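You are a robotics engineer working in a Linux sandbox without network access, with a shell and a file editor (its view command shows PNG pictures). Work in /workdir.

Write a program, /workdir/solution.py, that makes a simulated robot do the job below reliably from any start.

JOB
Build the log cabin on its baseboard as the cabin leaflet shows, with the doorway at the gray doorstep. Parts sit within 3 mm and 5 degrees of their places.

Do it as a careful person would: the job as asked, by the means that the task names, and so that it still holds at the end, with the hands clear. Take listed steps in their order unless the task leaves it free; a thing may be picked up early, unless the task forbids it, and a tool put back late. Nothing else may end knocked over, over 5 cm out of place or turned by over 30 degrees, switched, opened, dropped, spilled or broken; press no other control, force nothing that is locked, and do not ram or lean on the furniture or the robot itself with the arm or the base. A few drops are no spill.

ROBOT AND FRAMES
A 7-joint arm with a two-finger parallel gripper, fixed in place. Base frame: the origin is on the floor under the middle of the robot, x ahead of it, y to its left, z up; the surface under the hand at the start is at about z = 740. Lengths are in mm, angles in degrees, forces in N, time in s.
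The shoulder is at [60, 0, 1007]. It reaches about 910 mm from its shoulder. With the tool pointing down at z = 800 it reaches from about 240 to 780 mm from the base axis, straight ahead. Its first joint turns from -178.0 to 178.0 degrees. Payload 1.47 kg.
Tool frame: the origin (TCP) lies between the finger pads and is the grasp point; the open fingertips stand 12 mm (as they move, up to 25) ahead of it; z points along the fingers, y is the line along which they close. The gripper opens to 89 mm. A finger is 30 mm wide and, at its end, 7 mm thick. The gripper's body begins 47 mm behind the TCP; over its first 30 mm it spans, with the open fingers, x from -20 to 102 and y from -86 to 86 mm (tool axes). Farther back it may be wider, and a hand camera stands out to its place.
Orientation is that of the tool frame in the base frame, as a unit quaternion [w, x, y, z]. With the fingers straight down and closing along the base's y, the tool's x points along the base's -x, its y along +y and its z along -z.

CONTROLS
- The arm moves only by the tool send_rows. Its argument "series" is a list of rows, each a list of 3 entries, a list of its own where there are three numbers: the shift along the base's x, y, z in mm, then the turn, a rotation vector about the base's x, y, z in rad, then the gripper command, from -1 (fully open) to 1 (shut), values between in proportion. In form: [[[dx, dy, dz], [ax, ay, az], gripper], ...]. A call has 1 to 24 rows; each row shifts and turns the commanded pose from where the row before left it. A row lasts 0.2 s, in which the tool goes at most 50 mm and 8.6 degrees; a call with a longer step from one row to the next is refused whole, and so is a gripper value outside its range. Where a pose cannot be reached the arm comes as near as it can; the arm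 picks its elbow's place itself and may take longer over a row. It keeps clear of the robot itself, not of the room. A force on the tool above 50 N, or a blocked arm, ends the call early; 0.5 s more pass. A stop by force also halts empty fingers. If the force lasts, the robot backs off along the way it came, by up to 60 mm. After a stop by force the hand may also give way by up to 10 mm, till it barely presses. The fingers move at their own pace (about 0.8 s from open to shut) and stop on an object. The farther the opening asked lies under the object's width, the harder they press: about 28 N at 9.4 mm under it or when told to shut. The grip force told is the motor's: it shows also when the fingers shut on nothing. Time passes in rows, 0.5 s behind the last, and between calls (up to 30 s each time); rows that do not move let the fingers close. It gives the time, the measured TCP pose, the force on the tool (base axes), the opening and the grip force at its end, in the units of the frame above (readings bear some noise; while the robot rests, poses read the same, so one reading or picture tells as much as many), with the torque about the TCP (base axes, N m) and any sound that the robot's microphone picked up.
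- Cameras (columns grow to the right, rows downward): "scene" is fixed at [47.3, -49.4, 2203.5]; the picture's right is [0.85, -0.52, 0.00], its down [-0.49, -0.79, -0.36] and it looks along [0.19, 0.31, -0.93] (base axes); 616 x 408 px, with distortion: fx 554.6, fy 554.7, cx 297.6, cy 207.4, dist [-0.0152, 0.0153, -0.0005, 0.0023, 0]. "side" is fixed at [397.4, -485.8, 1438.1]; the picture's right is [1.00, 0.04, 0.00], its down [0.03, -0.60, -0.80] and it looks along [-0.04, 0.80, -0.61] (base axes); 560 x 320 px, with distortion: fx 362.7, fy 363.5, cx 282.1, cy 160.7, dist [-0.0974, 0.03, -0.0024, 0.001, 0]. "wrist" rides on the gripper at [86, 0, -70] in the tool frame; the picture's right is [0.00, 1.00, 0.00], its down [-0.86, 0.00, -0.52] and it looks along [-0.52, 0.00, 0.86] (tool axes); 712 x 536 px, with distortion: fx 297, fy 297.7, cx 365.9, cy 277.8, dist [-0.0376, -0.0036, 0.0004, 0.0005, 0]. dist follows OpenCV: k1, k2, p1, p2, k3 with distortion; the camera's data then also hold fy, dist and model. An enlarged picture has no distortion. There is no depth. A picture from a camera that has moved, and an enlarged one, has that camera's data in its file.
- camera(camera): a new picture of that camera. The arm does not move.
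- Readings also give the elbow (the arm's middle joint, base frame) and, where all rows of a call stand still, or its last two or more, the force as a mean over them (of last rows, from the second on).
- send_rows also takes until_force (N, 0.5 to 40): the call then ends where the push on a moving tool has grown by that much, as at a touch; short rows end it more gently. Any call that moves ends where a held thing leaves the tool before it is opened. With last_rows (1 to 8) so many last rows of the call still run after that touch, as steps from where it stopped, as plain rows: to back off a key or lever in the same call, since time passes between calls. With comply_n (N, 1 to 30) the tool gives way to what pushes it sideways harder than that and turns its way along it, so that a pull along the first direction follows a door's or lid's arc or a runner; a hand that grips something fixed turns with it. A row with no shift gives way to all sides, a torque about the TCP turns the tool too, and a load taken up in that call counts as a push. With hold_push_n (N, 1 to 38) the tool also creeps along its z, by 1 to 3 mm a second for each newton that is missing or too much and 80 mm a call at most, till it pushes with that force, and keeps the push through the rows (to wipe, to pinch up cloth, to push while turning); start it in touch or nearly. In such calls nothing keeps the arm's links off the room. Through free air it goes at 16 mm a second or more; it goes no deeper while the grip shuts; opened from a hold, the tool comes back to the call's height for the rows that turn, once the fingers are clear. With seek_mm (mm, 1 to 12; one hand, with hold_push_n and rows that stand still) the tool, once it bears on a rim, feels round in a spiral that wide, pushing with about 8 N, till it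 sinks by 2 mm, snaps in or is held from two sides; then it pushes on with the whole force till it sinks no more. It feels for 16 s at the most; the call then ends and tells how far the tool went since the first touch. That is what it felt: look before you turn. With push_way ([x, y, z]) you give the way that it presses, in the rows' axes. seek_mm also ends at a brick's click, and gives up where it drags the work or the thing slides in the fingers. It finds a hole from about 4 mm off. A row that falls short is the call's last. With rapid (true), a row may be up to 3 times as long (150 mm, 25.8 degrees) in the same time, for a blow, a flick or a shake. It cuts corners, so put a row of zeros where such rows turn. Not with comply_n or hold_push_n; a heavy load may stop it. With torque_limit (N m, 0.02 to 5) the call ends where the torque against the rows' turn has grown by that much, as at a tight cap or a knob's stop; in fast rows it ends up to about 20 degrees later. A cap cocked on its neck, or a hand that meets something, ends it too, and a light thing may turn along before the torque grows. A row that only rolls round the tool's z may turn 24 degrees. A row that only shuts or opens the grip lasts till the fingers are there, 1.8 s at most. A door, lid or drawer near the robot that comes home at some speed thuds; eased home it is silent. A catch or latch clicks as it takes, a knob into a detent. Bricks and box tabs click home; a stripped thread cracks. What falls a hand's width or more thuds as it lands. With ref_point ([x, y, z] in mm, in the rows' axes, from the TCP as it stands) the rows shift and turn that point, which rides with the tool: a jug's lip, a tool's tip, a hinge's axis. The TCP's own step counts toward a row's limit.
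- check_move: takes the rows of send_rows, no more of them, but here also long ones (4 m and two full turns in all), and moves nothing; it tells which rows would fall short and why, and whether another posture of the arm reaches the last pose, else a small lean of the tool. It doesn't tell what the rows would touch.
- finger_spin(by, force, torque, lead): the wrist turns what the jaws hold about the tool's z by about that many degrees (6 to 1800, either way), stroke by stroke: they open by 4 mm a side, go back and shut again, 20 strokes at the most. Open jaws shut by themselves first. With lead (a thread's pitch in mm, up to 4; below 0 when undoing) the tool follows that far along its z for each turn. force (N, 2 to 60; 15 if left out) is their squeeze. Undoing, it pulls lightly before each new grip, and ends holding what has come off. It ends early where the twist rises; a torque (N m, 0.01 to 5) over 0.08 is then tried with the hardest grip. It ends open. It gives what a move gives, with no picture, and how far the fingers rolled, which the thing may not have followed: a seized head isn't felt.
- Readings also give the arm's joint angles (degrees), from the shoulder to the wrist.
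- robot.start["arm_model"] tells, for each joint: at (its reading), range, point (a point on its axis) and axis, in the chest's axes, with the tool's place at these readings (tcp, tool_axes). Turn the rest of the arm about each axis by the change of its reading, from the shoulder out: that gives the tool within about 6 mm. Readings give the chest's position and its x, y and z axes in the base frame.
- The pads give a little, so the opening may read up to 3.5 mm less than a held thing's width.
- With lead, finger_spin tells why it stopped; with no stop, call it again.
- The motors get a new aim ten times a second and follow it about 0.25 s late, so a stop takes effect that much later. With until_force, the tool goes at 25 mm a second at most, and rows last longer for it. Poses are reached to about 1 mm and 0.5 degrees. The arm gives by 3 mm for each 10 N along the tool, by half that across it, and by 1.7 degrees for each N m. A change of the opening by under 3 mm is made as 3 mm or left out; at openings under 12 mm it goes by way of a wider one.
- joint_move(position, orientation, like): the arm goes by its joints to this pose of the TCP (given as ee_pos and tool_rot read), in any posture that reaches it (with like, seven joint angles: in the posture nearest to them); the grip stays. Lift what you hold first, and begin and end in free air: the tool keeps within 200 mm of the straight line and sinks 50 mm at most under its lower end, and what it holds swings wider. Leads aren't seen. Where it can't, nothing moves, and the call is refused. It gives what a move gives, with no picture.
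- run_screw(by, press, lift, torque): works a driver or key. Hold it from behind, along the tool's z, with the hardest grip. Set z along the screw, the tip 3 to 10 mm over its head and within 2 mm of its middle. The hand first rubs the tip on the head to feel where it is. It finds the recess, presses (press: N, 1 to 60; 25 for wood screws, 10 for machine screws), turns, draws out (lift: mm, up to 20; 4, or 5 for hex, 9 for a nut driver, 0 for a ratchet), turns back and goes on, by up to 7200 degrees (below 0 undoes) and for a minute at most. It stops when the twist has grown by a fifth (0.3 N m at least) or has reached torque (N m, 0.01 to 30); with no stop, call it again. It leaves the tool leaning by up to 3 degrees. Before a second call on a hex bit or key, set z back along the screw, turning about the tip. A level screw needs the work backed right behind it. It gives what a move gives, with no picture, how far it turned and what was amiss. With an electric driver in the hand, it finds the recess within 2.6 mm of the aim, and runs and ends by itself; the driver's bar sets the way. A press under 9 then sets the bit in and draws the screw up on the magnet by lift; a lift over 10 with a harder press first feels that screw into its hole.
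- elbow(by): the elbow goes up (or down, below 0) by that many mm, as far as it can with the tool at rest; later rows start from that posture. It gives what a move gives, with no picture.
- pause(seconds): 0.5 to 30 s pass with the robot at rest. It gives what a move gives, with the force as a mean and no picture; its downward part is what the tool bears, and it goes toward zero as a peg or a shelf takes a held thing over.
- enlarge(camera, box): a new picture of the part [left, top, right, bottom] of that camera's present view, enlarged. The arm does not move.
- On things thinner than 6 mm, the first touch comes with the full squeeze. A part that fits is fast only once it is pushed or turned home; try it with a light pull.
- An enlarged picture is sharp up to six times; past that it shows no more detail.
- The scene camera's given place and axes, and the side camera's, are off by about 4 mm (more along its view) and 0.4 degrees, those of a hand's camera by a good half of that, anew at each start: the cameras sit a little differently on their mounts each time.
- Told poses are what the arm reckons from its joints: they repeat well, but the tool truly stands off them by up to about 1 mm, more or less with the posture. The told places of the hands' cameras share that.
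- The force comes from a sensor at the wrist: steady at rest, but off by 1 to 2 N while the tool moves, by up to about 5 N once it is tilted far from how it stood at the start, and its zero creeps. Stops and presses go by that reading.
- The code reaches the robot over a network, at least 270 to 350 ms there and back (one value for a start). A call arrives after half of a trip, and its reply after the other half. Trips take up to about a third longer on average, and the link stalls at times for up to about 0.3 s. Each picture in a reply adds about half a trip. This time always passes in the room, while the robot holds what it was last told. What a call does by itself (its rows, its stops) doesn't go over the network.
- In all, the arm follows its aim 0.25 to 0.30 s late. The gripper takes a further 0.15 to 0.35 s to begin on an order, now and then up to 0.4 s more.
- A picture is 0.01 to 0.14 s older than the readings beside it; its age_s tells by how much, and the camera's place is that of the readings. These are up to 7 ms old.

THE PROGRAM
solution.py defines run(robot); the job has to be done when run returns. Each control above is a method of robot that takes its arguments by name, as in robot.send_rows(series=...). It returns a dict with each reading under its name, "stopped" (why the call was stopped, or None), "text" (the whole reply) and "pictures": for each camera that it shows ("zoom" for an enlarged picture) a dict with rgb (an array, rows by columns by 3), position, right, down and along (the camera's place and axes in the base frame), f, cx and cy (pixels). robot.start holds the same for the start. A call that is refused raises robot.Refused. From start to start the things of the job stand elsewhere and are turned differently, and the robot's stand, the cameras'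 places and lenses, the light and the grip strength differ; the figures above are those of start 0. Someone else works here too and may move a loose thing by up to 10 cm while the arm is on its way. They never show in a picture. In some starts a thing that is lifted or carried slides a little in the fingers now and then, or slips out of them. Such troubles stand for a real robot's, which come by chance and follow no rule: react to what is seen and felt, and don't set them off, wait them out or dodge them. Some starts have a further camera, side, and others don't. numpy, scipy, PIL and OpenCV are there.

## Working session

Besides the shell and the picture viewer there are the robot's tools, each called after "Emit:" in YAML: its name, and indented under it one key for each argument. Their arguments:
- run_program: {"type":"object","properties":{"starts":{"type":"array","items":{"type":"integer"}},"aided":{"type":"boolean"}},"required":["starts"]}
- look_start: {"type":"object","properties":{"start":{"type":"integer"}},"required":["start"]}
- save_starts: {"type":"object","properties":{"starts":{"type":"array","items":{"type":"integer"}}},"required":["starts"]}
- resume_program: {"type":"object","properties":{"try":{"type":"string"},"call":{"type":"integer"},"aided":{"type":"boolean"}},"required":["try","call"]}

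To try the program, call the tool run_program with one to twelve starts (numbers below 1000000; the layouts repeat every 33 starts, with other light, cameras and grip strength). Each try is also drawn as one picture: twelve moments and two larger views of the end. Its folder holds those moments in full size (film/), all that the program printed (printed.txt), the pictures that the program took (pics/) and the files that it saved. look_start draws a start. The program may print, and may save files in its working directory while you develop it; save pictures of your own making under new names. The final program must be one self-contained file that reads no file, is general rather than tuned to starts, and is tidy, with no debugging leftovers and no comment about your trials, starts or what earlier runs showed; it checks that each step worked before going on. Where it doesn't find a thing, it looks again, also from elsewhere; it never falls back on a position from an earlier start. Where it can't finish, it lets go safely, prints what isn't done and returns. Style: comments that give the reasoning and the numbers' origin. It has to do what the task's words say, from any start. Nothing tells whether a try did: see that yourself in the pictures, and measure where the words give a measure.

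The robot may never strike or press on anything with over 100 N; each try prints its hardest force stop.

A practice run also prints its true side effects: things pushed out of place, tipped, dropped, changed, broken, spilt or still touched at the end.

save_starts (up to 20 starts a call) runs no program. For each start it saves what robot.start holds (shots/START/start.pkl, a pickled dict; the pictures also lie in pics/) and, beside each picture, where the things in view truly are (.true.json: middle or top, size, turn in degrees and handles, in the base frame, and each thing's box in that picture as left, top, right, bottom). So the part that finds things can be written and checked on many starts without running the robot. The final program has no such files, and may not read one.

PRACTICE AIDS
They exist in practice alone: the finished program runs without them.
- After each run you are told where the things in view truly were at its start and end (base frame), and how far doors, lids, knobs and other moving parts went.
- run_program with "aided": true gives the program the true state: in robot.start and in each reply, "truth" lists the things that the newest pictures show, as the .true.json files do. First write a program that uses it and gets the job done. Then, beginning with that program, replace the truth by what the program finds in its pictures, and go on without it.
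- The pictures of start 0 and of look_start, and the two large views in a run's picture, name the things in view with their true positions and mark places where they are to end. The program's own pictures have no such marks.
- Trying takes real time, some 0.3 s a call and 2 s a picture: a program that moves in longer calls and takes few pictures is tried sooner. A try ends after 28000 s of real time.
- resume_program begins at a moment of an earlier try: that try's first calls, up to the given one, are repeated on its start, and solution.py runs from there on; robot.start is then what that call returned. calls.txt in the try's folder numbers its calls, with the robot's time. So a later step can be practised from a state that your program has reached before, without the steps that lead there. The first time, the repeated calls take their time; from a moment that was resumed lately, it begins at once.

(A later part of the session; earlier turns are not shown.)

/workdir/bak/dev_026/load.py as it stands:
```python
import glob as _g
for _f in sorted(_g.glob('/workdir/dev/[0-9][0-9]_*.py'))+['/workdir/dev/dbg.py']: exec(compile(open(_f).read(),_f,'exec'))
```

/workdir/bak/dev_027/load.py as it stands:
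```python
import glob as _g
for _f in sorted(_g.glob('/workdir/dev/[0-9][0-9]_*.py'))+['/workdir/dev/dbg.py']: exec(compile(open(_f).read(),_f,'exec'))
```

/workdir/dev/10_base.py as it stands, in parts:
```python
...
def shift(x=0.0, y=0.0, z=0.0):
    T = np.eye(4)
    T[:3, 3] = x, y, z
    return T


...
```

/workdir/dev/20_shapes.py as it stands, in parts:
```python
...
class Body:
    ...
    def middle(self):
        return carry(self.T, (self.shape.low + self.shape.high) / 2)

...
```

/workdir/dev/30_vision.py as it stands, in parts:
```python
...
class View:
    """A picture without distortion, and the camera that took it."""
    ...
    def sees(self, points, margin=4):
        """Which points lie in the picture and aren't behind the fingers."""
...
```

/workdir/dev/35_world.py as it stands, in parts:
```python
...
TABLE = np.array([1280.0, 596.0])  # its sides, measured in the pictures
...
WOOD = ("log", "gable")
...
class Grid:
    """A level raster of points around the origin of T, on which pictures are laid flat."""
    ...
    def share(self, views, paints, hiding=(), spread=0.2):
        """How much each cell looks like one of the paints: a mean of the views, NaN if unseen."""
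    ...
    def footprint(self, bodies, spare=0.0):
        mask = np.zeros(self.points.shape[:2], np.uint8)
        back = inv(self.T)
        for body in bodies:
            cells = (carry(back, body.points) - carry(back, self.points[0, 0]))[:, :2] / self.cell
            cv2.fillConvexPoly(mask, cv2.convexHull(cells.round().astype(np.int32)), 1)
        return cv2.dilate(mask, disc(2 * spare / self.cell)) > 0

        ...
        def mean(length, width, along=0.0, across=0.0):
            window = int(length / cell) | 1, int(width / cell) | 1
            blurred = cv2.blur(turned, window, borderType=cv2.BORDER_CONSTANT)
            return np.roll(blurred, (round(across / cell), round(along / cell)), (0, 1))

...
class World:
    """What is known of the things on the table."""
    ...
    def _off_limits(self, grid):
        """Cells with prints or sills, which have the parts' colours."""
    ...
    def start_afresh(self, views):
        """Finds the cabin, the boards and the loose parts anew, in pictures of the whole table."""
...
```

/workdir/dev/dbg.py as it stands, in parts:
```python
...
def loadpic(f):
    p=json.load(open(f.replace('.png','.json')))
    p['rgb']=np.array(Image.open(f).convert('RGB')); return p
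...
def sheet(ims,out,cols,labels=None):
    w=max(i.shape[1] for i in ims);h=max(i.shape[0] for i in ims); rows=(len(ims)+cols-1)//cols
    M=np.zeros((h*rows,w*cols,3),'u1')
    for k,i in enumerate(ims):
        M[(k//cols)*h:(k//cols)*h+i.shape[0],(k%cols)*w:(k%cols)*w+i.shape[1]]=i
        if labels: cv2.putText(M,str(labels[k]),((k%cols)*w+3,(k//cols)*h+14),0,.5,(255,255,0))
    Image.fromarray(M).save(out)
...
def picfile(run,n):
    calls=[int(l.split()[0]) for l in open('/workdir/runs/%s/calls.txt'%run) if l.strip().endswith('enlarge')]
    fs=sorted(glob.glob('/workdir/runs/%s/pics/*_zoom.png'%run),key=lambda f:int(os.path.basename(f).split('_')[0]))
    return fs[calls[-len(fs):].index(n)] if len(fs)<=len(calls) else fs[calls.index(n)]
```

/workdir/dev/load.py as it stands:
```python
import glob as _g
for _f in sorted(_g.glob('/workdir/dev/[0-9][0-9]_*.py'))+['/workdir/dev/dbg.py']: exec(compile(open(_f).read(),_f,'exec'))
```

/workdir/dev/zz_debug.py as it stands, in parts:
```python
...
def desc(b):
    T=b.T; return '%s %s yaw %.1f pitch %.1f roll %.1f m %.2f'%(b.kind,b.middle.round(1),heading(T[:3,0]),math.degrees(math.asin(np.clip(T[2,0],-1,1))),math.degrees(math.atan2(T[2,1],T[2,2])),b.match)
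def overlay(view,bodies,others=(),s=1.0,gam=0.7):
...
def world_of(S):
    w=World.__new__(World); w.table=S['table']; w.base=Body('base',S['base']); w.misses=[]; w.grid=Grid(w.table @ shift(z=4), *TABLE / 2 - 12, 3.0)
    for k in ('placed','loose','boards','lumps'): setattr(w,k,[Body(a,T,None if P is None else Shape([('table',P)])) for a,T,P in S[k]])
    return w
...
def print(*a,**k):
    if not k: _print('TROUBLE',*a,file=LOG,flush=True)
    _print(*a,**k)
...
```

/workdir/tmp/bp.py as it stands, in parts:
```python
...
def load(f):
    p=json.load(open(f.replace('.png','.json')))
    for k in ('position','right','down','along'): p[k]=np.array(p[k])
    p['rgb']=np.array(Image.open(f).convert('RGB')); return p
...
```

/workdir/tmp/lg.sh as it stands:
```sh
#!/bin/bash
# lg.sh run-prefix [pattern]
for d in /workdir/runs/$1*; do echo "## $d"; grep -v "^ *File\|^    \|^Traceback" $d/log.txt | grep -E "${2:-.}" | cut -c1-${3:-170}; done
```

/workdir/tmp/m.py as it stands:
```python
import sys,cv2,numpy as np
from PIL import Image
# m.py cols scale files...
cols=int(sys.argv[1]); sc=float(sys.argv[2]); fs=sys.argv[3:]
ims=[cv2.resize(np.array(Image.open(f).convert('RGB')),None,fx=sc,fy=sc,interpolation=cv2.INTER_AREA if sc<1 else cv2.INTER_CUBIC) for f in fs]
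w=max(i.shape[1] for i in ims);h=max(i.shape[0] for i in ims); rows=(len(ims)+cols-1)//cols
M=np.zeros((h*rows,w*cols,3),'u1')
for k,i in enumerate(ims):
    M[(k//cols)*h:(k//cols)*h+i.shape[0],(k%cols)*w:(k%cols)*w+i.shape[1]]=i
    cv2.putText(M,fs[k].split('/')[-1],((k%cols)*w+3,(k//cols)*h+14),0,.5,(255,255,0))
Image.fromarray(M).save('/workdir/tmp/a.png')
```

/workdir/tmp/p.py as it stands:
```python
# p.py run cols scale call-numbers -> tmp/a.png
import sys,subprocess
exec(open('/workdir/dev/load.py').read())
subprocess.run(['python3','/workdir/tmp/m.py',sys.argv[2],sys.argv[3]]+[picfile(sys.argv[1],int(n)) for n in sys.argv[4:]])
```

```bash
cd /workdir && cat runs/029_start25/log.txt | cut -c1-200
```

```text
723  examine gable [180.6 419.6 758.7] yaw 46.4 pitch 0.0 roll -64.2 m 0.75
732  pick gable [181.5 419.7 758.7] yaw 46.2 pitch 0.0 roll -64.2 m 0.70 hold [ 0.  15.9 21.2] lean 26 open 63.2 -> 51.9
739  put gable [176.7 419.9 757. ] yaw 46.5 pitch 0.1 roll -89.9 m 0.70
747  shove [220.9 376.9 774.9] [201.4 395.5 767.4]
754  examine gable [185.5 410.4 766.2] yaw 46.3 pitch -0.0 roll -0.0 m 0.53
RESULT -2 0 True ['board [157.  603.2 745. ] yaw -43.8 pitch 0.0 roll -0.0 m 0.62', 'board [592.1 189.8 745.1] yaw -47.7 pitch 0.0 roll 0.0 m 0.28']
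763  pick gable [183.6 408.8 766.2] yaw 46.2 pitch -0.0 roll -0.0 m 0.66 hold [ 0.  -0.  28.2] lean 0 open 26.4 -> 14.4
770  put gable [204.2 460.4 775. ] yaw 45.3 pitch -0.0 roll 0.0 m 0.66
777  examine gable [205.6 462.5 775.1] yaw 45.4 pitch -0.0 roll -0.0 m 0.77
785  shove [227.  441.4 814.4] [203.5 464.6 814.4]
794  examine gable [183.9 483.7 756.7] yaw 45.3 pitch 0.0 roll -90.0 m 0.72
804  pick gable [184.3 483.8 756.7] yaw 45.7 pitch 0.0 roll -90.0 m 0.58 hold [ 0.  15.9 17.7] lean 0 open 63.2 -> 51.9
811  put gable [175.7 420.1 757.2] yaw 45.9 pitch -0.1 roll -89.9 m 0.58
819  shove [217.6 379.8 774.8] [198.1 398.5 767.3]
826  examine gable [182.2 413.8 766.2] yaw 45.8 pitch -0.0 roll -0.0 m 0.54
RESULT 2 0 True ['board [155.3 605.3 745. ] yaw -44.3 pitch 0.0 roll 0.0 m 0.62', 'board [591.9 190.  745.1] yaw -47.7 pitch 0.0 roll 0.0 m 0.34']
836  pick gable [182.2 413.8 766.2] yaw 45.6 pitch -0.0 roll -0.0 m 0.68 hold [ 0.  -0.  28.2] lean 0 open 26.4 -> 14.4
843  put gable [203.1 460.  774.6] yaw 45.4 pitch 0.2 roll -0.1 m 0.68
852  examine gable [203.  460.2 775.1] yaw 45.5 pitch -0.0 roll -0.0 m 0.77
863  shove [224.4 439.2 814.4] [200.9 462.3 814.4]
873  examine gable [181.4 481.6 756.7] yaw 45.4 pitch -0.0 roll -90.0 m 0.74
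885  pick gable [181.9 481.6 756.7] yaw 45.6 pitch 0.0 roll -90.0 m 0.62 hold [ 0.  15.9 17.7] lean 0 open 63.2 -> 51.9
895  put gable [172.4 422.8 756.7] yaw 45.5 pitch 0.1 roll -90.0 m 0.62
906  shove [215.  380.1 776.2] [195.7 398.9 768.7]
918  examine gable [178.3 414.  766.2] yaw 45.4 pitch -0.0 roll -0.0 m 0.58
RESULT 0 1.5 True ['board [154.  606.9 745. ] yaw -44.7 pitch -0.0 roll 0.0 m 0.62', 'board [591.9 190.  745.1] yaw -47.7 pitch 0.0 roll 0.0 m 0.22']
930  pick gable [178.5 414.1 766.2] yaw 45.4 pitch -0.0 roll -0.0 m 0.70 hold [ 0.  -0.  28.2] lean 0 open 26.4 -> 14.4
940  put gable [175.6 459.8 775. ] yaw 44.9 pitch -0.0 roll 0.3 m 0.70
952  examine gable [175.2 460.1 775.1] yaw 45.0 pitch 0.0 roll -0.0 m 0.77
963  shove [196.5 438.9 814.4] [173.1 462.2 814.4]
975  examine gable [153.8 481.5 756.7] yaw 45.0 pitch 0.0 roll -90.0 m 0.76
987  pick gable [154.  481.5 756.7] yaw 45.0 pitch 0.0 roll -90.0 m 0.66 hold [ 0.  15.9 17.7] lean 0 open 63.2 -> 51.9
997  put gable [169.6 423.8 757.2] yaw 45.3 pitch 0.2 roll -90.1 m 0.66
1008  shove [211.6 381.7 773.2] [192.4 400.7 765.7]
1020  examine gable [176.1 417.2 766.2] yaw 44.8 pitch -0.0 roll -0.0 m 0.55
RESULT 0 -1.5 True ['board [152.1 608.9 745. ] yaw -45.2 pitch -0.0 roll 0.0 m 0.63', 'board [592.2 189.7 745.1] yaw -47.7 pitch 0.0 roll 0.0 m 0.00']
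1032  pick gable [176.5 417.5 766.2] yaw 44.7 pitch -0.0 roll -0.0 m 0.67 hold [ 0.  -0.  28.2] lean 0 open 26.4 -> 14.4
1042  put gable [176.2 460.2 775.4] yaw 45.4 pitch -0.1 roll 0.1 m 0.67
1054  examine gable [175.9 460.3 775.1] yaw 45.5 pitch -0.0 roll -0.0 m 0.78
1065  shove [197.3 439.2 814.4] [173.7 462.4 814.4]
1077  examine gable [149.3 486.  756.7] yaw 46.4 pitch 0.0 roll -90.0 m 0.74
1089  pick gable [149.7 486.5 756.7] yaw 46.2 pitch 0.0 roll -90.0 m 0.66 hold [ 0.  15.9 17.7] lean 0 open 63.2 -> 51.9
1099  put gable [176.6 436.1 756. ] yaw 44.7 pitch -0.2 roll -89.9 m 0.66
1110  shove [219.4 392.7 775.8] [200.4 411.9 768.3]
1122  examine gable [183.7 427.8 766.2] yaw 44.6 pitch -0.0 roll -0.0 m 0.53
RESULT -1.5 1.2 True ['board [151.3 610.2 745. ] yaw -45.6 pitch -0.0 roll 0.0 m 0.63', 'board [592.1 189.7 745.1] yaw -47.7 pitch 0.0 roll 0.0 m 0.00']
1134  pick gable [184.1 428.  766.2] yaw 44.5 pitch -0.0 roll -0.0 m 0.71 hold [ 0.  -0.  28.2] lean 0 open 26.4 -> 14.4
1144  put gable [174.9 460.2 775.6] yaw 44.9 pitch 0.0 roll 0.1 m 0.71
1156  examine gable [174.2 460.1 775.1] yaw 45.1 pitch -0.0 roll -0.0 m 0.77
1167  shove [195.4 438.9 814.4] [172.1 462.3 814.4]
1179  examine gable [153.1 481.1 756.7] yaw 44.9 pitch 0.0 roll -90.0 m 0.78
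1191  pick gable [153.5 481.5 756.7] yaw 44.9 pitch 0.0 roll -90.0 m 0.66 hold [ 0.  15.9 17.7] lean 0 open 63.2 -> 51.9
1201  put gable [175.1 436.9 756.6] yaw 44.5 pitch -0.1 roll -90.0 m 0.66
1212  shove [215.5 395.5 775.8] [196.6 414.8 768.3]
1224  examine gable [180.8 431.6 766.2] yaw 43.9 pitch -0.0 roll -0.0 m 0.55
RESULT 1.5 1.2 True ['board [149.2 613.1 745. ] yaw -46.2 pitch -0.1 roll 0.0 m 0.63', 'board [592.1 189.7 745.1] yaw -47.7 pitch 0.0 roll 0.0 m 0.00']
1236  pick gable [180.9 432.1 766.2] yaw 43.7 pitch -0.0 roll -0.0 m 0.67 hold [ 0.  -0.  28.2] lean 0 open 26.4 -> 14.4
1246  put gable [175.6 460.3 775.5] yaw 45.3 pitch -0.1 roll 0.0 m 0.67
1258  examine gable [175.  460.2 775.1] yaw 45.4 pitch -0.0 roll -0.0 m 0.76
1269  shove [196.3 439.1 814.3] [172.8 462.3 814.3]
1281  examine gable [152.6 482.3 756.7] yaw 45.1 pitch 0.0 roll -90.0 m 0.73
1293  pick gable [153.  482.6 756.7] yaw 45.3 pitch 0.0 roll -90.0 m 0.66 hold [ 0.  15.9 17.7] lean 0 open 63.2 -> 51.9
1303  put gable [170.6 440.2 757.1] yaw 43.8 pitch -0.3 roll -90.0 m 0.66
1314  shove [213.2 395.8 773.3] [194.5 415.3 765.8]
1326  examine gable [177.9 431.5 766.2] yaw 43.7 pitch -0.0 roll -0.0 m 0.60
RESULT -1.5 -1.2 True ['board [148.6 614.5 745. ] yaw -46.5 pitch -0.1 roll 0.0 m 0.63', 'board [592.1 189.8 745.1] yaw -47.7 pitch 0.0 roll 0.0 m 0.00']
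1338  examine slat [557.5 207.5 760.6] yaw 132.3 pitch 0.0 roll -0.0 m 0.56
1349  shove [638.9 117.9 780.8] [631.5 126.1 780.8]
1361  examine slat [554.5 211.1 760.6] yaw 132.5 pitch 0.0 roll -0.0 m 0.53
SLAT moved 4.74395580536899
1373  examine slat [599.7 245.7 760.6] yaw 132.3 pitch 0.0 roll -0.0 m 0.56
1384  shove [681.1 156.2 780.8] [673.7 164.3 780.8]
1396  examine slat [596.6 249.6 760.6] yaw 132.3 pitch 0.0 roll -0.0 m 0.57
SLAT moved 4.972551176384477
1408  examine slat [473.1 131.  760.6] yaw 132.3 pitch -0.0 roll -0.0 m 0.55
1419  shove [554.5  41.4 780.8] [547.1  49.6 780.8]
1431  examine slat [469.5 134.8 760.5] yaw 132.3 pitch 0.0 roll -0.0 m 0.54
SLAT moved 5.286273549617511
1443  examine slat [515.6 169.3 760.5] yaw 132.3 pitch 0.0 roll -0.0 m 0.57
1454  shove [597.   79.7 780.8] [589.6  87.8 780.8]
1466  examine slat [512.2 173.4 760.5] yaw 132.7 pitch 0.0 roll -0.0 m 0.57
SLAT moved 5.37336881515111
END
```

```bash
cd /workdir && cat > tmp/st.py <<'EOF'
import sys,glob,re,collections,numpy as np
np.set_printoptions(precision=2,suppress=True,linewidth=200)
off=collections.defaultdict(list); hs=collections.defaultdict(list)
for pre in sys.argv[1:]:
  for f in sorted(glob.glob('/workdir/runs/%s*/log.txt'%pre)):
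    seat=None; first=False
    for l in open(f):
        m=re.match(r'\d+ fetch (.*)',l)
        if m: seat=m.group(1); first=True
        m=re.match(r'   h (\S+) (\w+)',l)
        if m and first: hs[seat].append(float(m.group(1))); first=False
        m=re.match(r'\d+ == (.*) off (\S+) \[(.*)\] m (\S+)',l)
        if m: off[m.group(1)].append([float(x) for x in m.group(3).split()]+[float(m.group(2)),float(m.group(4))])
for k,v in off.items():
    v=np.array(v); h=np.array(hs[k])
    print('%-30s n%2d mean %s sd %s worst %.2f minm %.2f miss %d'%(k,len(v),v[:,:3].mean(0),v[:,:3].std(0),v[:,6].max(),v[:,7].min(),(h>2.6).sum()))
EOF
python3 tmp/st.py 027; tmp/lg.sh 027_start22 "." 200 | grep -v "line_up\|  h \|fetch" | head -120
```

```text
left end log of course 1       n 8 mean [-0.19  0.3  -0.31] sd [0.41 0.37 0.39] worst 0.49 minm 0.64 miss 0
right end log of course 1      n 8 mean [-0.1  -0.2  -0.33] sd [0.48 0.33 0.53] worst 0.50 minm 0.64 miss 0
back long log of course 2      n 8 mean [-0.34  0.11  0.15] sd [0.62 0.54 0.36] worst 0.50 minm 0.75 miss 1
left doorway log of course 2   n 8 mean [-0.2  -0.31  0.04] sd [0.33 0.51 0.31] worst 0.39 minm 0.71 miss 0
right doorway log of course 2  n 8 mean [-0.24  0.11  0.23] sd [0.37 0.66 0.28] worst 0.45 minm 0.72 miss 1
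left end log of course 3       n 8 mean [-0.34  0.14  0.01] sd [0.6  0.55 0.34] worst 0.47 minm 0.70 miss 1
right end log of course 3      n 8 mean [-0.3  -0.01 -0.05] sd [0.36 0.28 0.42] worst 0.38 minm 0.68 miss 2
back long log of course 4      n 8 mean [-0.64  0.16 -0.06] sd [0.67 0.66 0.31] worst 0.65 minm 0.73 miss 1
left doorway log of course 4   n 8 mean [-0.15  0.09  0.05] sd [0.69 0.45 0.44] worst 0.49 minm 0.73 miss 0
right doorway log of course 4  n 8 mean [-0.14  0.17  0.09] sd [0.53 0.52 0.37] worst 0.41 minm 0.73 miss 0
left end log of course 5       n 8 mean [-0.09  0.77  0.09] sd [0.49 0.23 0.37] worst 0.46 minm 0.71 miss 1
right end log of course 5      n 8 mean [-0.08 -0.09 -0.05] sd [0.47 0.5  0.28] worst 0.47 minm 0.71 miss 0
back long log of course 6      n 8 mean [-0.25 -0.16  0.05] sd [0.69 0.71 0.36] worst 0.56 minm 0.75 miss 2
front long log of course 6     n 8 mean [-0.1   0.2   0.19] sd [0.72 0.54 0.31] worst 0.47 minm 0.74 miss 1
left gable of course 7         n 8 mean [ 0.16  0.57 -0.29] sd [0.55 0.48 0.33] worst 0.56 minm 0.58 miss 1
right gable of course 7        n 7 mean [ 0.17 -0.2  -0.56] sd [0.4  0.57 0.38] worst 0.46 minm 0.60 miss 0
lower back roof slat           n 8 mean [-0.26  0.19  0.08] sd [1.04 0.32 0.3 ] worst 0.75 minm 0.74 miss 0
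lower front roof slat          n 7 mean [-0.23  0.07 -0.4 ] sd [0.77 0.19 0.44] worst 0.49 minm 0.76 miss 0
upper back roof slat           n 7 mean [0.13 0.64 0.23] sd [0.75 0.27 0.27] worst 0.55 minm 0.66 miss 0
upper front roof slat          n 7 mean [-0.34  0.67  0.27] sd [0.67 0.15 0.29] worst 0.47 minm 0.64 miss 0
## /workdir/runs/027_start22
71 map base [423.2 -42.3 756.3] yaw -94.9 pitch -0.0 roll 0.0 m 0.74 mount [0.64, 0.74, 4.73, -0.17, 0.32, 0.05] tz 740.8 boards 2 lumps 3 {'long': 4, 'end': 6, 'slat': 4, 'door': 4, 'gable': 2}
77  examine end [241.  207.5 759.6] yaw 114.8 pitch -0.0 roll -0.0 m 0.67
86  pick end [240.8 207.6 759.6] yaw 114.8 pitch -0.0 roll -0.0 m 0.51 hold [ 0.   0.  17.7] lean 0 open 26.4 -> 14.3
101 == left end log of course 1 off 0.16 [-0.1  0.  -0.5 -0.1  0.   0.3] m 0.65 t 186
108  examine end [304.8 202.2 759.6] yaw 89.6 pitch -0.0 roll -0.0 m 0.54
117  pick end [304.8 202.1 759.6] yaw 89.5 pitch -0.0 roll -0.0 m 0.58 hold [ 0.   0.  17.7] lean 0 open 26.4 -> 14.3
135 == right end log of course 1 off 0.31 [ 0.4  0.1 -0.8 -0.2  0.   0.1] m 0.65 t 242
141  examine long [395.8 314.4 759.6] yaw 89.6 pitch 0.0 roll 0.0 m 0.59
TROUBLE at the back long log of course 2: stopped in row 5: the force on the tool changed by as much as was asked; the commanded pose now lies on the row's line, as far along as the tool got
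TROUBLE at the back long log of course 2: the long log isn't where it was seen
162  examine long [376.6 291.1 759.6] yaw 88.7 pitch 0.0 roll 0.0 m 0.55
171  pick long [376.9 290.3 759.6] yaw 88.7 pitch 0.0 roll 0.0 m 0.62 hold [-9.3  0.  34.6] lean 20 open 26.4 -> 14.3
186 == back long log of course 2 off 0.19 [ 0.5  0.1  0.1 -0.6  0.1 -0. ] m 0.76 t 335
194  examine door [409.8 164.  759.6] yaw 179.5 pitch -0.0 roll 0.0 m 0.74
   ! 203 send_rows stopped in row 4: the held thing left the tool; the commanded pose is now the measured one [-0.4, 0.1, 0.2]
   SLIP at [421.4 162.5 826.7] t 365.1 since grip 3.2 opening 0.0
TROUBLE at the left doorway log of course 2: stopped in row 4: the held thing left the tool; the commanded pose is now the measured one
204  stock: missing {'door': 1} surplus {}
262  stock done: missing {} surplus {'end': 1} ['end [532.9 273.8 782.9] yaw -91.8 pitch -22.8 roll 1.9 m 0.71', 'long [535.1 336.8 809.4] yaw 93.7 pitch -42.4 roll 0.1 m 0.54']
269  examine door [406.3 163.  759.6] yaw 179.1 pitch -0.0 roll 0.0 m 0.73
278  pick door [406.2 162.6 759.6] yaw 178.9 pitch -0.0 roll 0.0 m 0.53 hold [ 8.   0.  17.7] lean 0 open 26.4 -> 14.3
292 == left doorway log of course 2 off 0.21 [-0.6 -0.2 -0.1  0.   0.6  0.3] m 0.72 t 526
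298  examine door [512.  133.7 759.6] yaw -162.4 pitch -0.0 roll -0.0 m 0.70
307  pick door [512.  133.6 759.6] yaw -162.3 pitch -0.0 roll -0.0 m 0.41 hold [13.  -0.  17.7] lean 0 open 26.4 -> 14.3
314  put door [499.  174.4 759. ] yaw -179.7 pitch -0.3 roll 0.1 m 0.41
323  examine door [499.3 174.6 759.6] yaw -179.6 pitch -0.0 roll 0.0 m 0.70
333  pick door [499.  174.2 759.6] yaw -179.9 pitch -0.0 roll 0.0 m 0.62 hold [13.   0.  17.7] lean 0 open 26.4 -> 14.3
355 == right doorway log of course 2 off 0.31 [-0.6  0.7  0.3  0.   0.7 -0.3] m 0.73 t 636
TROUBLE at the left end log of course 3: the end log isn't where it was seen
369  examine end [349.8 201.7 759.6] yaw 89.6 pitch 0.0 roll -0.0 m 0.65
378  pick end [349.8 201.4 759.6] yaw 89.6 pitch 0.0 roll -0.0 m 0.66 hold [ 0.   0.  17.7] lean 0 open 26.4 -> 14.3
394 == left end log of course 3 off 0.37 [-0.9  0.6  0.2 -0.3 -0.  -0.1] m 0.72 t 703
401  examine end [306.3 348.1 759.6] yaw 89.5 pitch 0.0 roll -0.0 m 0.54
410  pick end [306.1 348.  759.6] yaw 89.5 pitch 0.0 roll -0.0 m 0.49 hold [ 0.   0.  17.7] lean 0 open 26.4 -> 14.3
428 == right end log of course 3 off 0.16 [-0.4 -0.2 -0.2  0.3  0.  -0.1] m 0.73 t 760
435  examine long [440.7 314.  759.6] yaw 89.5 pitch 0.0 roll 0.0 m 0.59
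444  pick long [440.7 313.4 759.6] yaw 89.6 pitch 0.0 roll 0.0 m 0.53 hold [-7.   0.  17.7] lean 0 open 26.4 -> 14.3
465 == back long log of course 4 off 0.23 [-0.6  0.3 -0.  -0.7  0.1  0.1] m 0.76 t 829
475  examine door [ 415.9 -498.2  756.5] yaw 28.9 pitch 8.6 roll 0.4 m 0.45
484  pick door [ 416.  -498.7  756.5] yaw 29.0 pitch 8.6 roll 0.4 m 0.49 hold [13.6  0.  22.7] lean 19 open 26.4 -> 14.3
   ! 485 send_rows stopped in row 8: the held thing left the tool; the commanded pose is now the measured one [-0.1, 0.5, -0.1]
   SLIP at [ 367.8 -193.9  863.1] t 863.1 since grip 5.9 opening 0.0
TROUBLE at the left doorway log of course 4: stopped in row 8: the held thing left the tool; the commanded pose is now the measured one
486  stock: missing {'door': 1} surplus {}
536  stock done: missing {} surplus {} ['door [ 402.1 -290.4  771.7] yaw -126.6 pitch -0.4 roll 90.1 m 0.57']
546  examine door [ 402.4 -291.9  771.1] yaw -126.8 pitch -0.7 roll 90.3 m 0.69
558  pick door [ 402.3 -291.8  771.1] yaw -126.5 pitch -0.7 roll 90.3 m 0.72 hold [13.   0.  20.3] lean 1 open 31.5 -> 19.7
   ! 562 send_rows stopped in row 7: the held thing left the tool; the commanded pose is now the measured one [-0.3, 0.3, 0.0]
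   SLIP at [426.1 420.2 786.1] t 991.3 since grip 19.0 opening 0.0
TROUBLE at the left doorway log of course 4: the doorway log slipped out
564  stock: missing {'door': 1} surplus {}
603  stock done: missing {} surplus {} []
609  examine door [417.4 436.1 750.6] yaw 174.7 pitch -0.0 roll 0.0 m 0.52
619  pick door [417.2 436.  750.6] yaw 174.6 pitch -0.0 roll 0.0 m 0.41 hold [13.  -0.  25.7] lean 0 open 26.4 -> 14.3
633 == left doorway log of course 4 off 0.32 [ 0.9 -0.  -0.4 -0.   0.6  0. ] m 0.74 t 1120
639  examine door [ 307.4 -503.   748. ] yaw -7.8 pitch -0.0 roll 90.0 m 0.70
648  pick door [ 307.3 -503.   748. ] yaw -8.0 pitch -0.0 roll 90.0 m 0.67 hold [13.  -0.  25.5] lean 10 open 35.5 -> 20.0
655  put door [ 249.1 -489.9  758.5] yaw 1.0 pitch -0.1 roll 90.1 m 0.67
661  examine door [ 249.3 -502.   750.6] yaw 2.9 pitch -0.0 roll 0.0 m 0.73
670  pick door [ 249.6 -502.   750.6] yaw 2.8 pitch -0.0 roll 0.0 m 0.77 hold [22.3 -0.  30.8] lean 20 open 26.4 -> 14.3
688 == right doorway log of course 4 off 0.18 [-0.2  0.5 -0.2 -0.   0.4 -0.3] m 0.74 t 1222
698  examine end [351.2 347.6 759.6] yaw 89.5 pitch 0.0 roll -0.0 m 0.53
708  pick end [351.1 347.6 759.6] yaw 89.6 pitch 0.0 roll -0.0 m 0.49 hold [ 0.   0.  17.7] lean 0 open 26.4 -> 14.3
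723 == left end log of course 5 off 0.24 [-0.4  0.6 -0.2  0.2  0.1 -0.1] m 0.72 t 1281
733  examine end [254.5 420.  759.6] yaw 62.0 pitch -0.0 roll -0.0 m 0.59
TROUBLE at the right end log of course 5: the end log isn't where it was seen
747  examine end [254.4 420.1 759.6] yaw 62.0 pitch 0.0 roll -0.0 m 0.61
756  pick end [252.9 416.6 759.6] yaw 62.1 pitch 0.0 roll -0.0 m 0.33 hold [ 0.   0.  17.7] lean 0 open 26.4 -> 14.3
TROUBLE at the right end log of course 5: the end log has slid in the fingers
767  put end [539.5 -85.4 751.4] yaw -90.1 pitch -0.2 roll -0.0 m 0.65
773  examine end [539.7 -85.  750.6] yaw 90.0 pitch 0.0 roll 0.0 m 0.56
782  pick end [539.7 -85.3 750.6] yaw 90.2 pitch 0.0 roll 0.0 m 0.69 hold [-0.   0.  17.7] lean 0 open 26.4 -> 14.3
797 == right end log of course 5 off 0.18 [-0.  -0.5 -0.2  0.2 -0.   0.2] m 0.73 t 1410
805  examine long [485.8 313.6 759.6] yaw 89.5 pitch 0.0 roll 0.0 m 0.59
   ! 814 send_rows stopped in row 4: the held thing left the tool; the commanded pose is now the measured one [-0.1, 0.6, -0.2]
   SLIP at [485.9 319.6 827.7] t 1439.1 since grip 3.8 opening 0.0
TROUBLE at the back long log of course 6: stopped in row 4: the held thing left the tool; the commanded pose is now the measured one
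815  stock: missing {'long': 1} surplus {}
   ! 816 send_rows stopped in row 1: the held thing left the tool; the commanded pose is now the measured one [-0.1, 0.3, -0.2]
   SLIP at [480.5 323.3 834.5] t 1441.4 since grip 6.1 opening 0.0
TROUBLE at the back long log of course 6: stopped in row 1: the held thing left the tool; the commanded pose is now the measured one
817  stock: missing {'long': 1} surplus {}
854  stock done: missing {} surplus {} []
860  examine long [530.7 313.1 759.6] yaw 89.5 pitch 0.0 roll 0.0 m 0.61
870  pick long [530.6 313.3 759.6] yaw 89.6 pitch 0.0 roll 0.0 m 0.55 hold [-7.   0.  17.7] lean 0 open 26.4 -> 14.3
891 == back long log of course 6 off 0.26 [-0.4 -0.7 -0.   0.1  0.   0.2] m 0.76 t 1566
898  examine long [493.9 314.1 757. ] yaw 95.3 pitch 0.0 roll 90.0 m 0.63
908  pick long [494.1 313.5 757. ] yaw 95.3 pitch 0.0 roll 90.0 m 0.69 hold [-7.   0.  20.3] lean 0 open 31.5 -> 19.7
915  put long [303.3 422.3 757.7] yaw 179.4 pitch 0.2 roll 89.8 m 0.69
921  examine long [303.5 433.3 750.6] yaw -0.4 pitch -0.0 roll -0.0 m 0.58
930  pick long [303.6 433.1 750.6] yaw -0.3 pitch -0.0 roll -0.0 m 0.59 hold [-7.  -0.  25.7] lean 0 open 26.4 -> 14.3
945 == front long log of course 6 off 0.13 [-0.4  0.   0.1  0.  -0.   0.2] m 0.74 t 1666
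952  examine gable [ 479.1 -288.1  775.4] yaw 91.1 pitch 0.0 roll -0.0 m 0.62
961  pick gable [ 479.4 -288.5  775.4] yaw 90.9 pitch 0.0 roll -0.0 m 0.73 hold [-0.  -0.  28.2] lean 0 open 26.4 -> 14.3
976 == left gable of course 7 off 0.19 [-0.1  0.5 -0.2 -0.   0.1  0.3] m 0.60 t 1721
986  examine gable [ 534.9 -400.1  775.4] yaw 103.9 pitch 0.0 roll -0.0 m 0.65
995  pick gable [ 534.6 -398.   775.4] yaw 104.0 pitch 0.0 roll -0.0 m 0.73 hold [-0.  -0.  28.2] lean 0 open 26.4 -> 14.3
1009 == right gable of course 7 off 0.28 [ 0.4  0.1 -0.7 -0.   0.1 -0.1] m 0.60 t 1776
1018  examine slat [ 256.2 -307.   760.8] yaw 91.0 pitch 0.0 roll -0.0 m 0.50
1030  pick slat [ 255.9 -307.6  760.8] yaw 91.0 pitch 0.0 roll -0.0 m 0.77 hold [-12.   0.  23.] lean 0 open 44.6 -> 32.7
1045 == lower back roof slat off 0.15 [ 0.3  0.2 -0.1  0.8 -0.   0.1] m 0.76 t 1837
1054  examine slat [ 313.3 -306.1  760.8] yaw 91.0 pitch 0.0 roll -0.0 m 0.51
   ! 1066 send_rows stopped in row 5: the held thing left the tool; the commanded pose is now the measured one [-0.3, 0.1, -0.8]
   SLIP at [ 314.5 -318.8  833.3] t 1871.7 since grip 3.5 opening 0.0
TROUBLE at the lower front roof slat: stopped in row 5: the held thing left the tool; the commanded pose is now the measured one
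1067  stock: missing {'slat': 1} surplus {}
1127  stock done: missing {} surplus {} []
1139  examine slat [ 312.4 -307.4  760.8] yaw 90.6 pitch 0.0 roll -0.0 m 0.51
1151  pick slat [ 312.4 -307.7  760.8] yaw 90.3 pitch 0.0 roll -0.0 m 0.72 hold [-22.   0.  23.] lean 0 open 44.6 -> 32.7
1166 == lower front roof slat off 0.35 [-0.9 -0.2 -0.5  0.7  0.2  0. ] m 0.77 t 2030
1178  examine slat [ 370.3 -305.1  760.8] yaw 91.0 pitch 0.0 roll -0.0 m 0.54
1190  pick slat [ 370.5 -305.7  760.8] yaw 90.8 pitch 0.0 roll -0.0 m 0.74 hold [-12.   0.  23.] lean 0 open 44.6 -> 32.7
1205 == upper back roof slat off 0.27 [ 0.1  0.8  0.3  0.2 -0.2  0.2] m 0.66 t 2094
1212  examine slat [ 427.3 -304.1  760.8] yaw 91.0 pitch 0.0 roll -0.0 m 0.55
1222  pick slat [ 427.4 -304.7  760.8] yaw 91.4 pitch 0.0 roll -0.0 m 0.73 hold [-12.   0.  23.] lean 0 open 44.6 -> 32.7
1236 == upper front roof slat off 0.37 [-0.5  0.7  0.8 -0.3  0.3 -0.1] m 0.71 t 2150
END
```

```bash
cd /workdir && grep -n enlarge runs/027_start22/calls.txt | awk '{print $1}' | cut -d: -f1 | tr '\n' ' ' | cut -c1-900; echo; sed -n 141,152p runs/027_start22/calls.txt
```

```text
5 8 11 14 17 23 29 35 41 45 48 53 56 59 63 66 74 77 81 90 98 101 104 108 112 123 132 135 138 141 145 152 155 159 162 166 175 183 186 190 194 198 209 212 215 220 226 229 233 237 240 244 248 251 255 258 262 265 269 273 281 289 292 295 298 302 317 323 328 337 343 351 355 358 362 366 369 373 381 390 394 397 401 405 416 424 428 432 435 439 448 454 462 465 471 475 479 489 493 497 500 506 512 518 524 530 536 542 546 553 568 572 576 580 583 586 589 593 597 603 606 609 614 622 630 633 636 639 643 658 661 665 676 684 688 694 698 703 711 720 723 727 733 738 742 747 751 759 770 773 777 785 794 797 801 805 809 821 824 827 831 837 840 843 846 850 854 857 860 865 877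 885 891 894 898 903 918 921 925 933 941 945 949 952 956 964 973 976 982 986 990 998 1006 1009 1012 1018 1025 1034 1042 1045 1048 1054 1061 1073 1079 1085 1091 1097 1103 1109 1115 1121 1127 1133 1139 1146 1154 1162 1166 1172 1178 1185 1193 

141 252.3 s enlarge
142 254.6 s send_rows
143 257.4 s send_rows
144 258.8 s pause
145 259.2 s enlarge
146 260.8 s send_rows
147 262.8 s send_rows
148 264.1 s pause
149 267.0 s send_rows
150 269.6 s send_rows
151 270.9 s pause
152 271.3 s enlarge
```

```bash
cd /workdir && python3 tmp/p.py 027_start22 3 0.7 141 145 152 733 738 751
```

```text
(no output)
```

View /workdir/tmp/a.png

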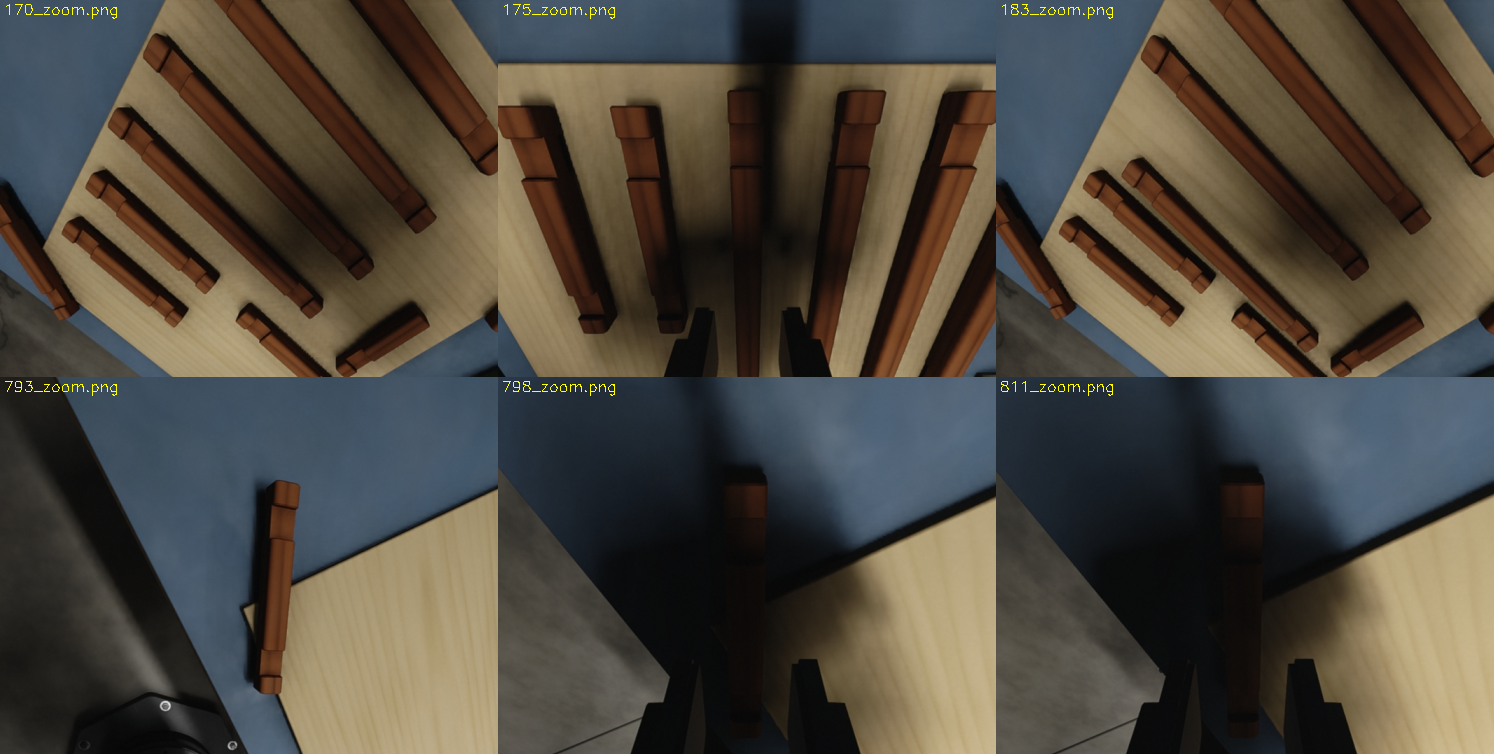

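```bash
cd /workdir && cat > tmp/t30.py <<'EOF'
exec(open('/workdir/dev/load.py').read())
import sys
run=sys.argv[1]; n=int(sys.argv[2]); 
S=pickle.load(open('runs/%s/k%04d.pkl'%(run,n),'rb')); w=world_of(S)
calls=[int(l.split()[0]) for l in open('/workdir/runs/%s/calls.txt'%run) if l.strip().endswith('enlarge')]
calls=[c for c in calls if c>n][:15]
views=[View(loadpic(picfile(run,c)),0.0,S['mount'],S['cast']) for c in calls]
before=list(w.loose)
w.start_afresh(views[:10])
print('missing',w.missing,'surplus',w.surplus)
for b in before:
    if not any(o.kind==b.kind and np.linalg.norm(o.middle-b.middle)<5 for o in w.loose): print('lost',desc(b))
for b in w.loose:
    if not any(o.kind==b.kind and np.linalg.norm(o.middle-b.middle)<5 for o in before): print('new',desc(b))
g=Grid(w.table @ shift(z=16), *TABLE / 2 + 30, 2.0)
sh=np.nan_to_num(g.share(views[:10],WOOD)); off=w._off_limits(g)
im=np.stack([sh*255,g.footprint(w.loose)*90,off*120],-1).astype('u1')[::-1]
Image.fromarray(cv2.resize(im,None,fx=2,fy=2)).save('tmp/a.png')
EOF
python3 tmp/t30.py 027_start22 204
```

```text
missing Counter({'long': 1}) surplus Counter({'end': 1, 'door': 1})
lost long [530.8 313.1 759.6] yaw -90.5 pitch 0.0 roll -0.0 m 0.00
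new end [532.8 276.1 779. ] yaw -91.7 pitch -19.0 roll 1.1 m 0.68
new door [406.  163.1 759.6] yaw 179.2 pitch -0.0 roll 0.0 m 0.74
new door [532.1 368.7 767.3] yaw 90.6 pitch -8.6 roll -0.3 m 0.58
```

View /workdir/tmp/a.png

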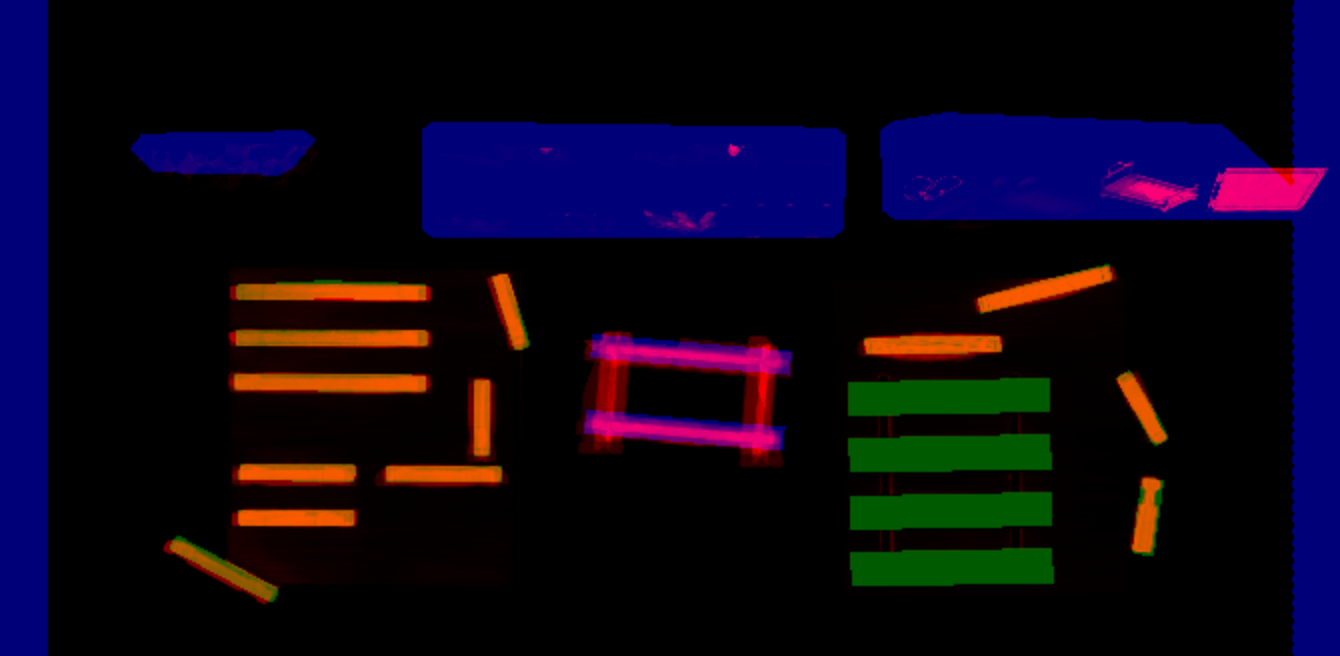

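```bash
cd /workdir && cat > tmp/t31.py <<'EOF'
exec(open('/workdir/dev/load.py').read())
import sys
run=sys.argv[1]; n=int(sys.argv[2]); 
S=pickle.load(open('runs/%s/k%04d.pkl'%(run,n),'rb')); w=world_of(S)
calls=[int(l.split()[0]) for l in open('/workdir/runs/%s/calls.txt'%run) if l.strip().endswith('enlarge')]
calls=[c for c in calls if c>n][:15]
views=[View(loadpic(picfile(run,c)),0.0,S['mount'],S['cast']) for c in calls]
_r=World.refit
def refit(self,body,views,**k):
    d=desc(body); _r(self,body,views,**k)
    if abs(body.middle[0]-531)<12 and body.middle[1]>200: print(len(views),d,'->',desc(body))
World.refit=refit
_b=best_bars
def best_bars(*a):
    r=_b(*a); print({k:round(float(v[0]),2) for k,v in r.items()}); return r
tgt=[b for b in w.loose if b.kind=='long' and abs(b.middle[0]-531)<3][0]
w.start_afresh(views[:10])
sheet([overlay(v,[tgt],s=.7) for v in views[:10] if v.sees(tgt.points).any()],'tmp/a.png',3)
EOF
python3 tmp/t31.py 027_start22 204
```

```text
{'slat': 0.91}
{'slat': 0.92}
{'slat': 0.92}
{'slat': 0.92}
{'door': 0.6, 'end': 0.56, 'long': 0.82, 'gable': 0.55}
{'door': 0.63, 'end': 0.62, 'long': 0.7, 'gable': 0.61}
2 door [530.4 260.7 759.6] yaw -84.0 pitch 0.0 roll 0.0 m 0.00 -> door [531.2 255.4 759.6] yaw -92.5 pitch 0.0 roll 0.0 m 0.53
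2 door [530.4 260.7 757. ] yaw -84.0 pitch 0.0 roll 90.0 m 0.00 -> door [530.1 258.9 734.6] yaw -89.6 pitch 10.6 roll 90.1 m 0.47
2 door [530.4 260.7 759.6] yaw 96.0 pitch 0.0 roll 0.0 m 0.00 -> door [532.5 258.1 777.1] yaw 87.7 pitch 24.1 roll 0.8 m 0.64
2 door [530.4 260.7 757. ] yaw 96.0 pitch 0.0 roll 90.0 m 0.00 -> door [530.2 258.4 739.5] yaw 89.1 pitch 5.1 roll 90.8 m 0.45
2 end [530.7 281.  759.6] yaw -90.0 pitch 0.0 roll 0.0 m 0.00 -> end [532.8 276.1 779. ] yaw -91.7 pitch -19.0 roll 1.1 m 0.68
2 end [530.7 281.  757. ] yaw -90.0 pitch 0.0 roll 90.0 m 0.00 -> end [530.7 279.2 739.8] yaw -90.3 pitch 0.6 roll 89.5 m 0.45
2 long [530.7 313.  759.6] yaw -90.0 pitch 0.0 roll 0.0 m 0.00 -> long [530.6 313.1 759.6] yaw -90.5 pitch -0.0 roll -0.0 m 0.62
2 long [530.7 313.  757. ] yaw -90.0 pitch 0.0 roll 90.0 m 0.00 -> long [533.4 313.1 763.1] yaw -90.5 pitch 0.1 roll 90.0 m 0.42
2 gable [530.7 289.  775.4] yaw -90.0 pitch 0.0 roll 0.0 m 0.00 -> gable [532.9 281.9 781.6] yaw -90.8 pitch -8.4 roll -0.6 m 0.33
2 gable [540.4 289.  775.8] yaw -90.0 pitch 0.0 roll -60.0 m 0.00 -> gable [541.2 286.4 768.4] yaw -90.4 pitch -1.9 roll -23.2 m 0.16
{'door': 0.59, 'end': 0.54, 'long': 0.69, 'gable': 0.54}
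{'door': 0.56, 'end': 0.56, 'long': 0.36, 'gable': 0.81}
{'door': 0.64, 'end': 0.65, 'long': 0.41, 'gable': 0.9}
{'door': 0.57, 'end': 0.8, 'long': 0.38, 'gable': 0.68}
{'door': 0.58, 'end': 0.81, 'long': 0.39, 'gable': 0.65}
{'door': 0.63, 'end': 0.83, 'long': 0.41, 'gable': 0.74}
{'door': 0.41, 'end': 0.54, 'long': 0.22, 'gable': 0.41}
{'door': 0.86, 'end': 0.35, 'long': 0.33, 'gable': 0.29}
{'door': 0.81, 'end': 0.34, 'long': 0.32, 'gable': 0.29}
{'door': 0.82, 'end': 0.33, 'long': 0.4, 'gable': 0.28}
{'door': 0.87, 'end': 0.36, 'long': 0.38, 'gable': 0.31}
{'door': 0.64, 'end': 0.29, 'long': 0.28, 'gable': 0.24}
2 door [530.7 373.  759.6] yaw -90.0 pitch 0.0 roll 0.0 m 0.00 -> door [532.1 368.5 767.3] yaw -89.6 pitch 9.4 roll 0.2 m 0.56
2 door [530.7 373.  757. ] yaw -90.0 pitch 0.0 roll 90.0 m 0.00 -> door [532.7 376.1 749.8] yaw -92.9 pitch -15.4 roll 89.4 m 0.35
2 door [530.7 373.  759.6] yaw 90.0 pitch 0.0 roll 0.0 m 0.00 -> door [532.1 368.7 767.3] yaw 90.6 pitch -8.6 roll -0.3 m 0.58
2 door [530.7 373.  757. ] yaw 90.0 pitch 0.0 roll 90.0 m 0.00 -> door [532.8 375.3 750.9] yaw 87.6 pitch 16.9 roll 90.5 m 0.35
```

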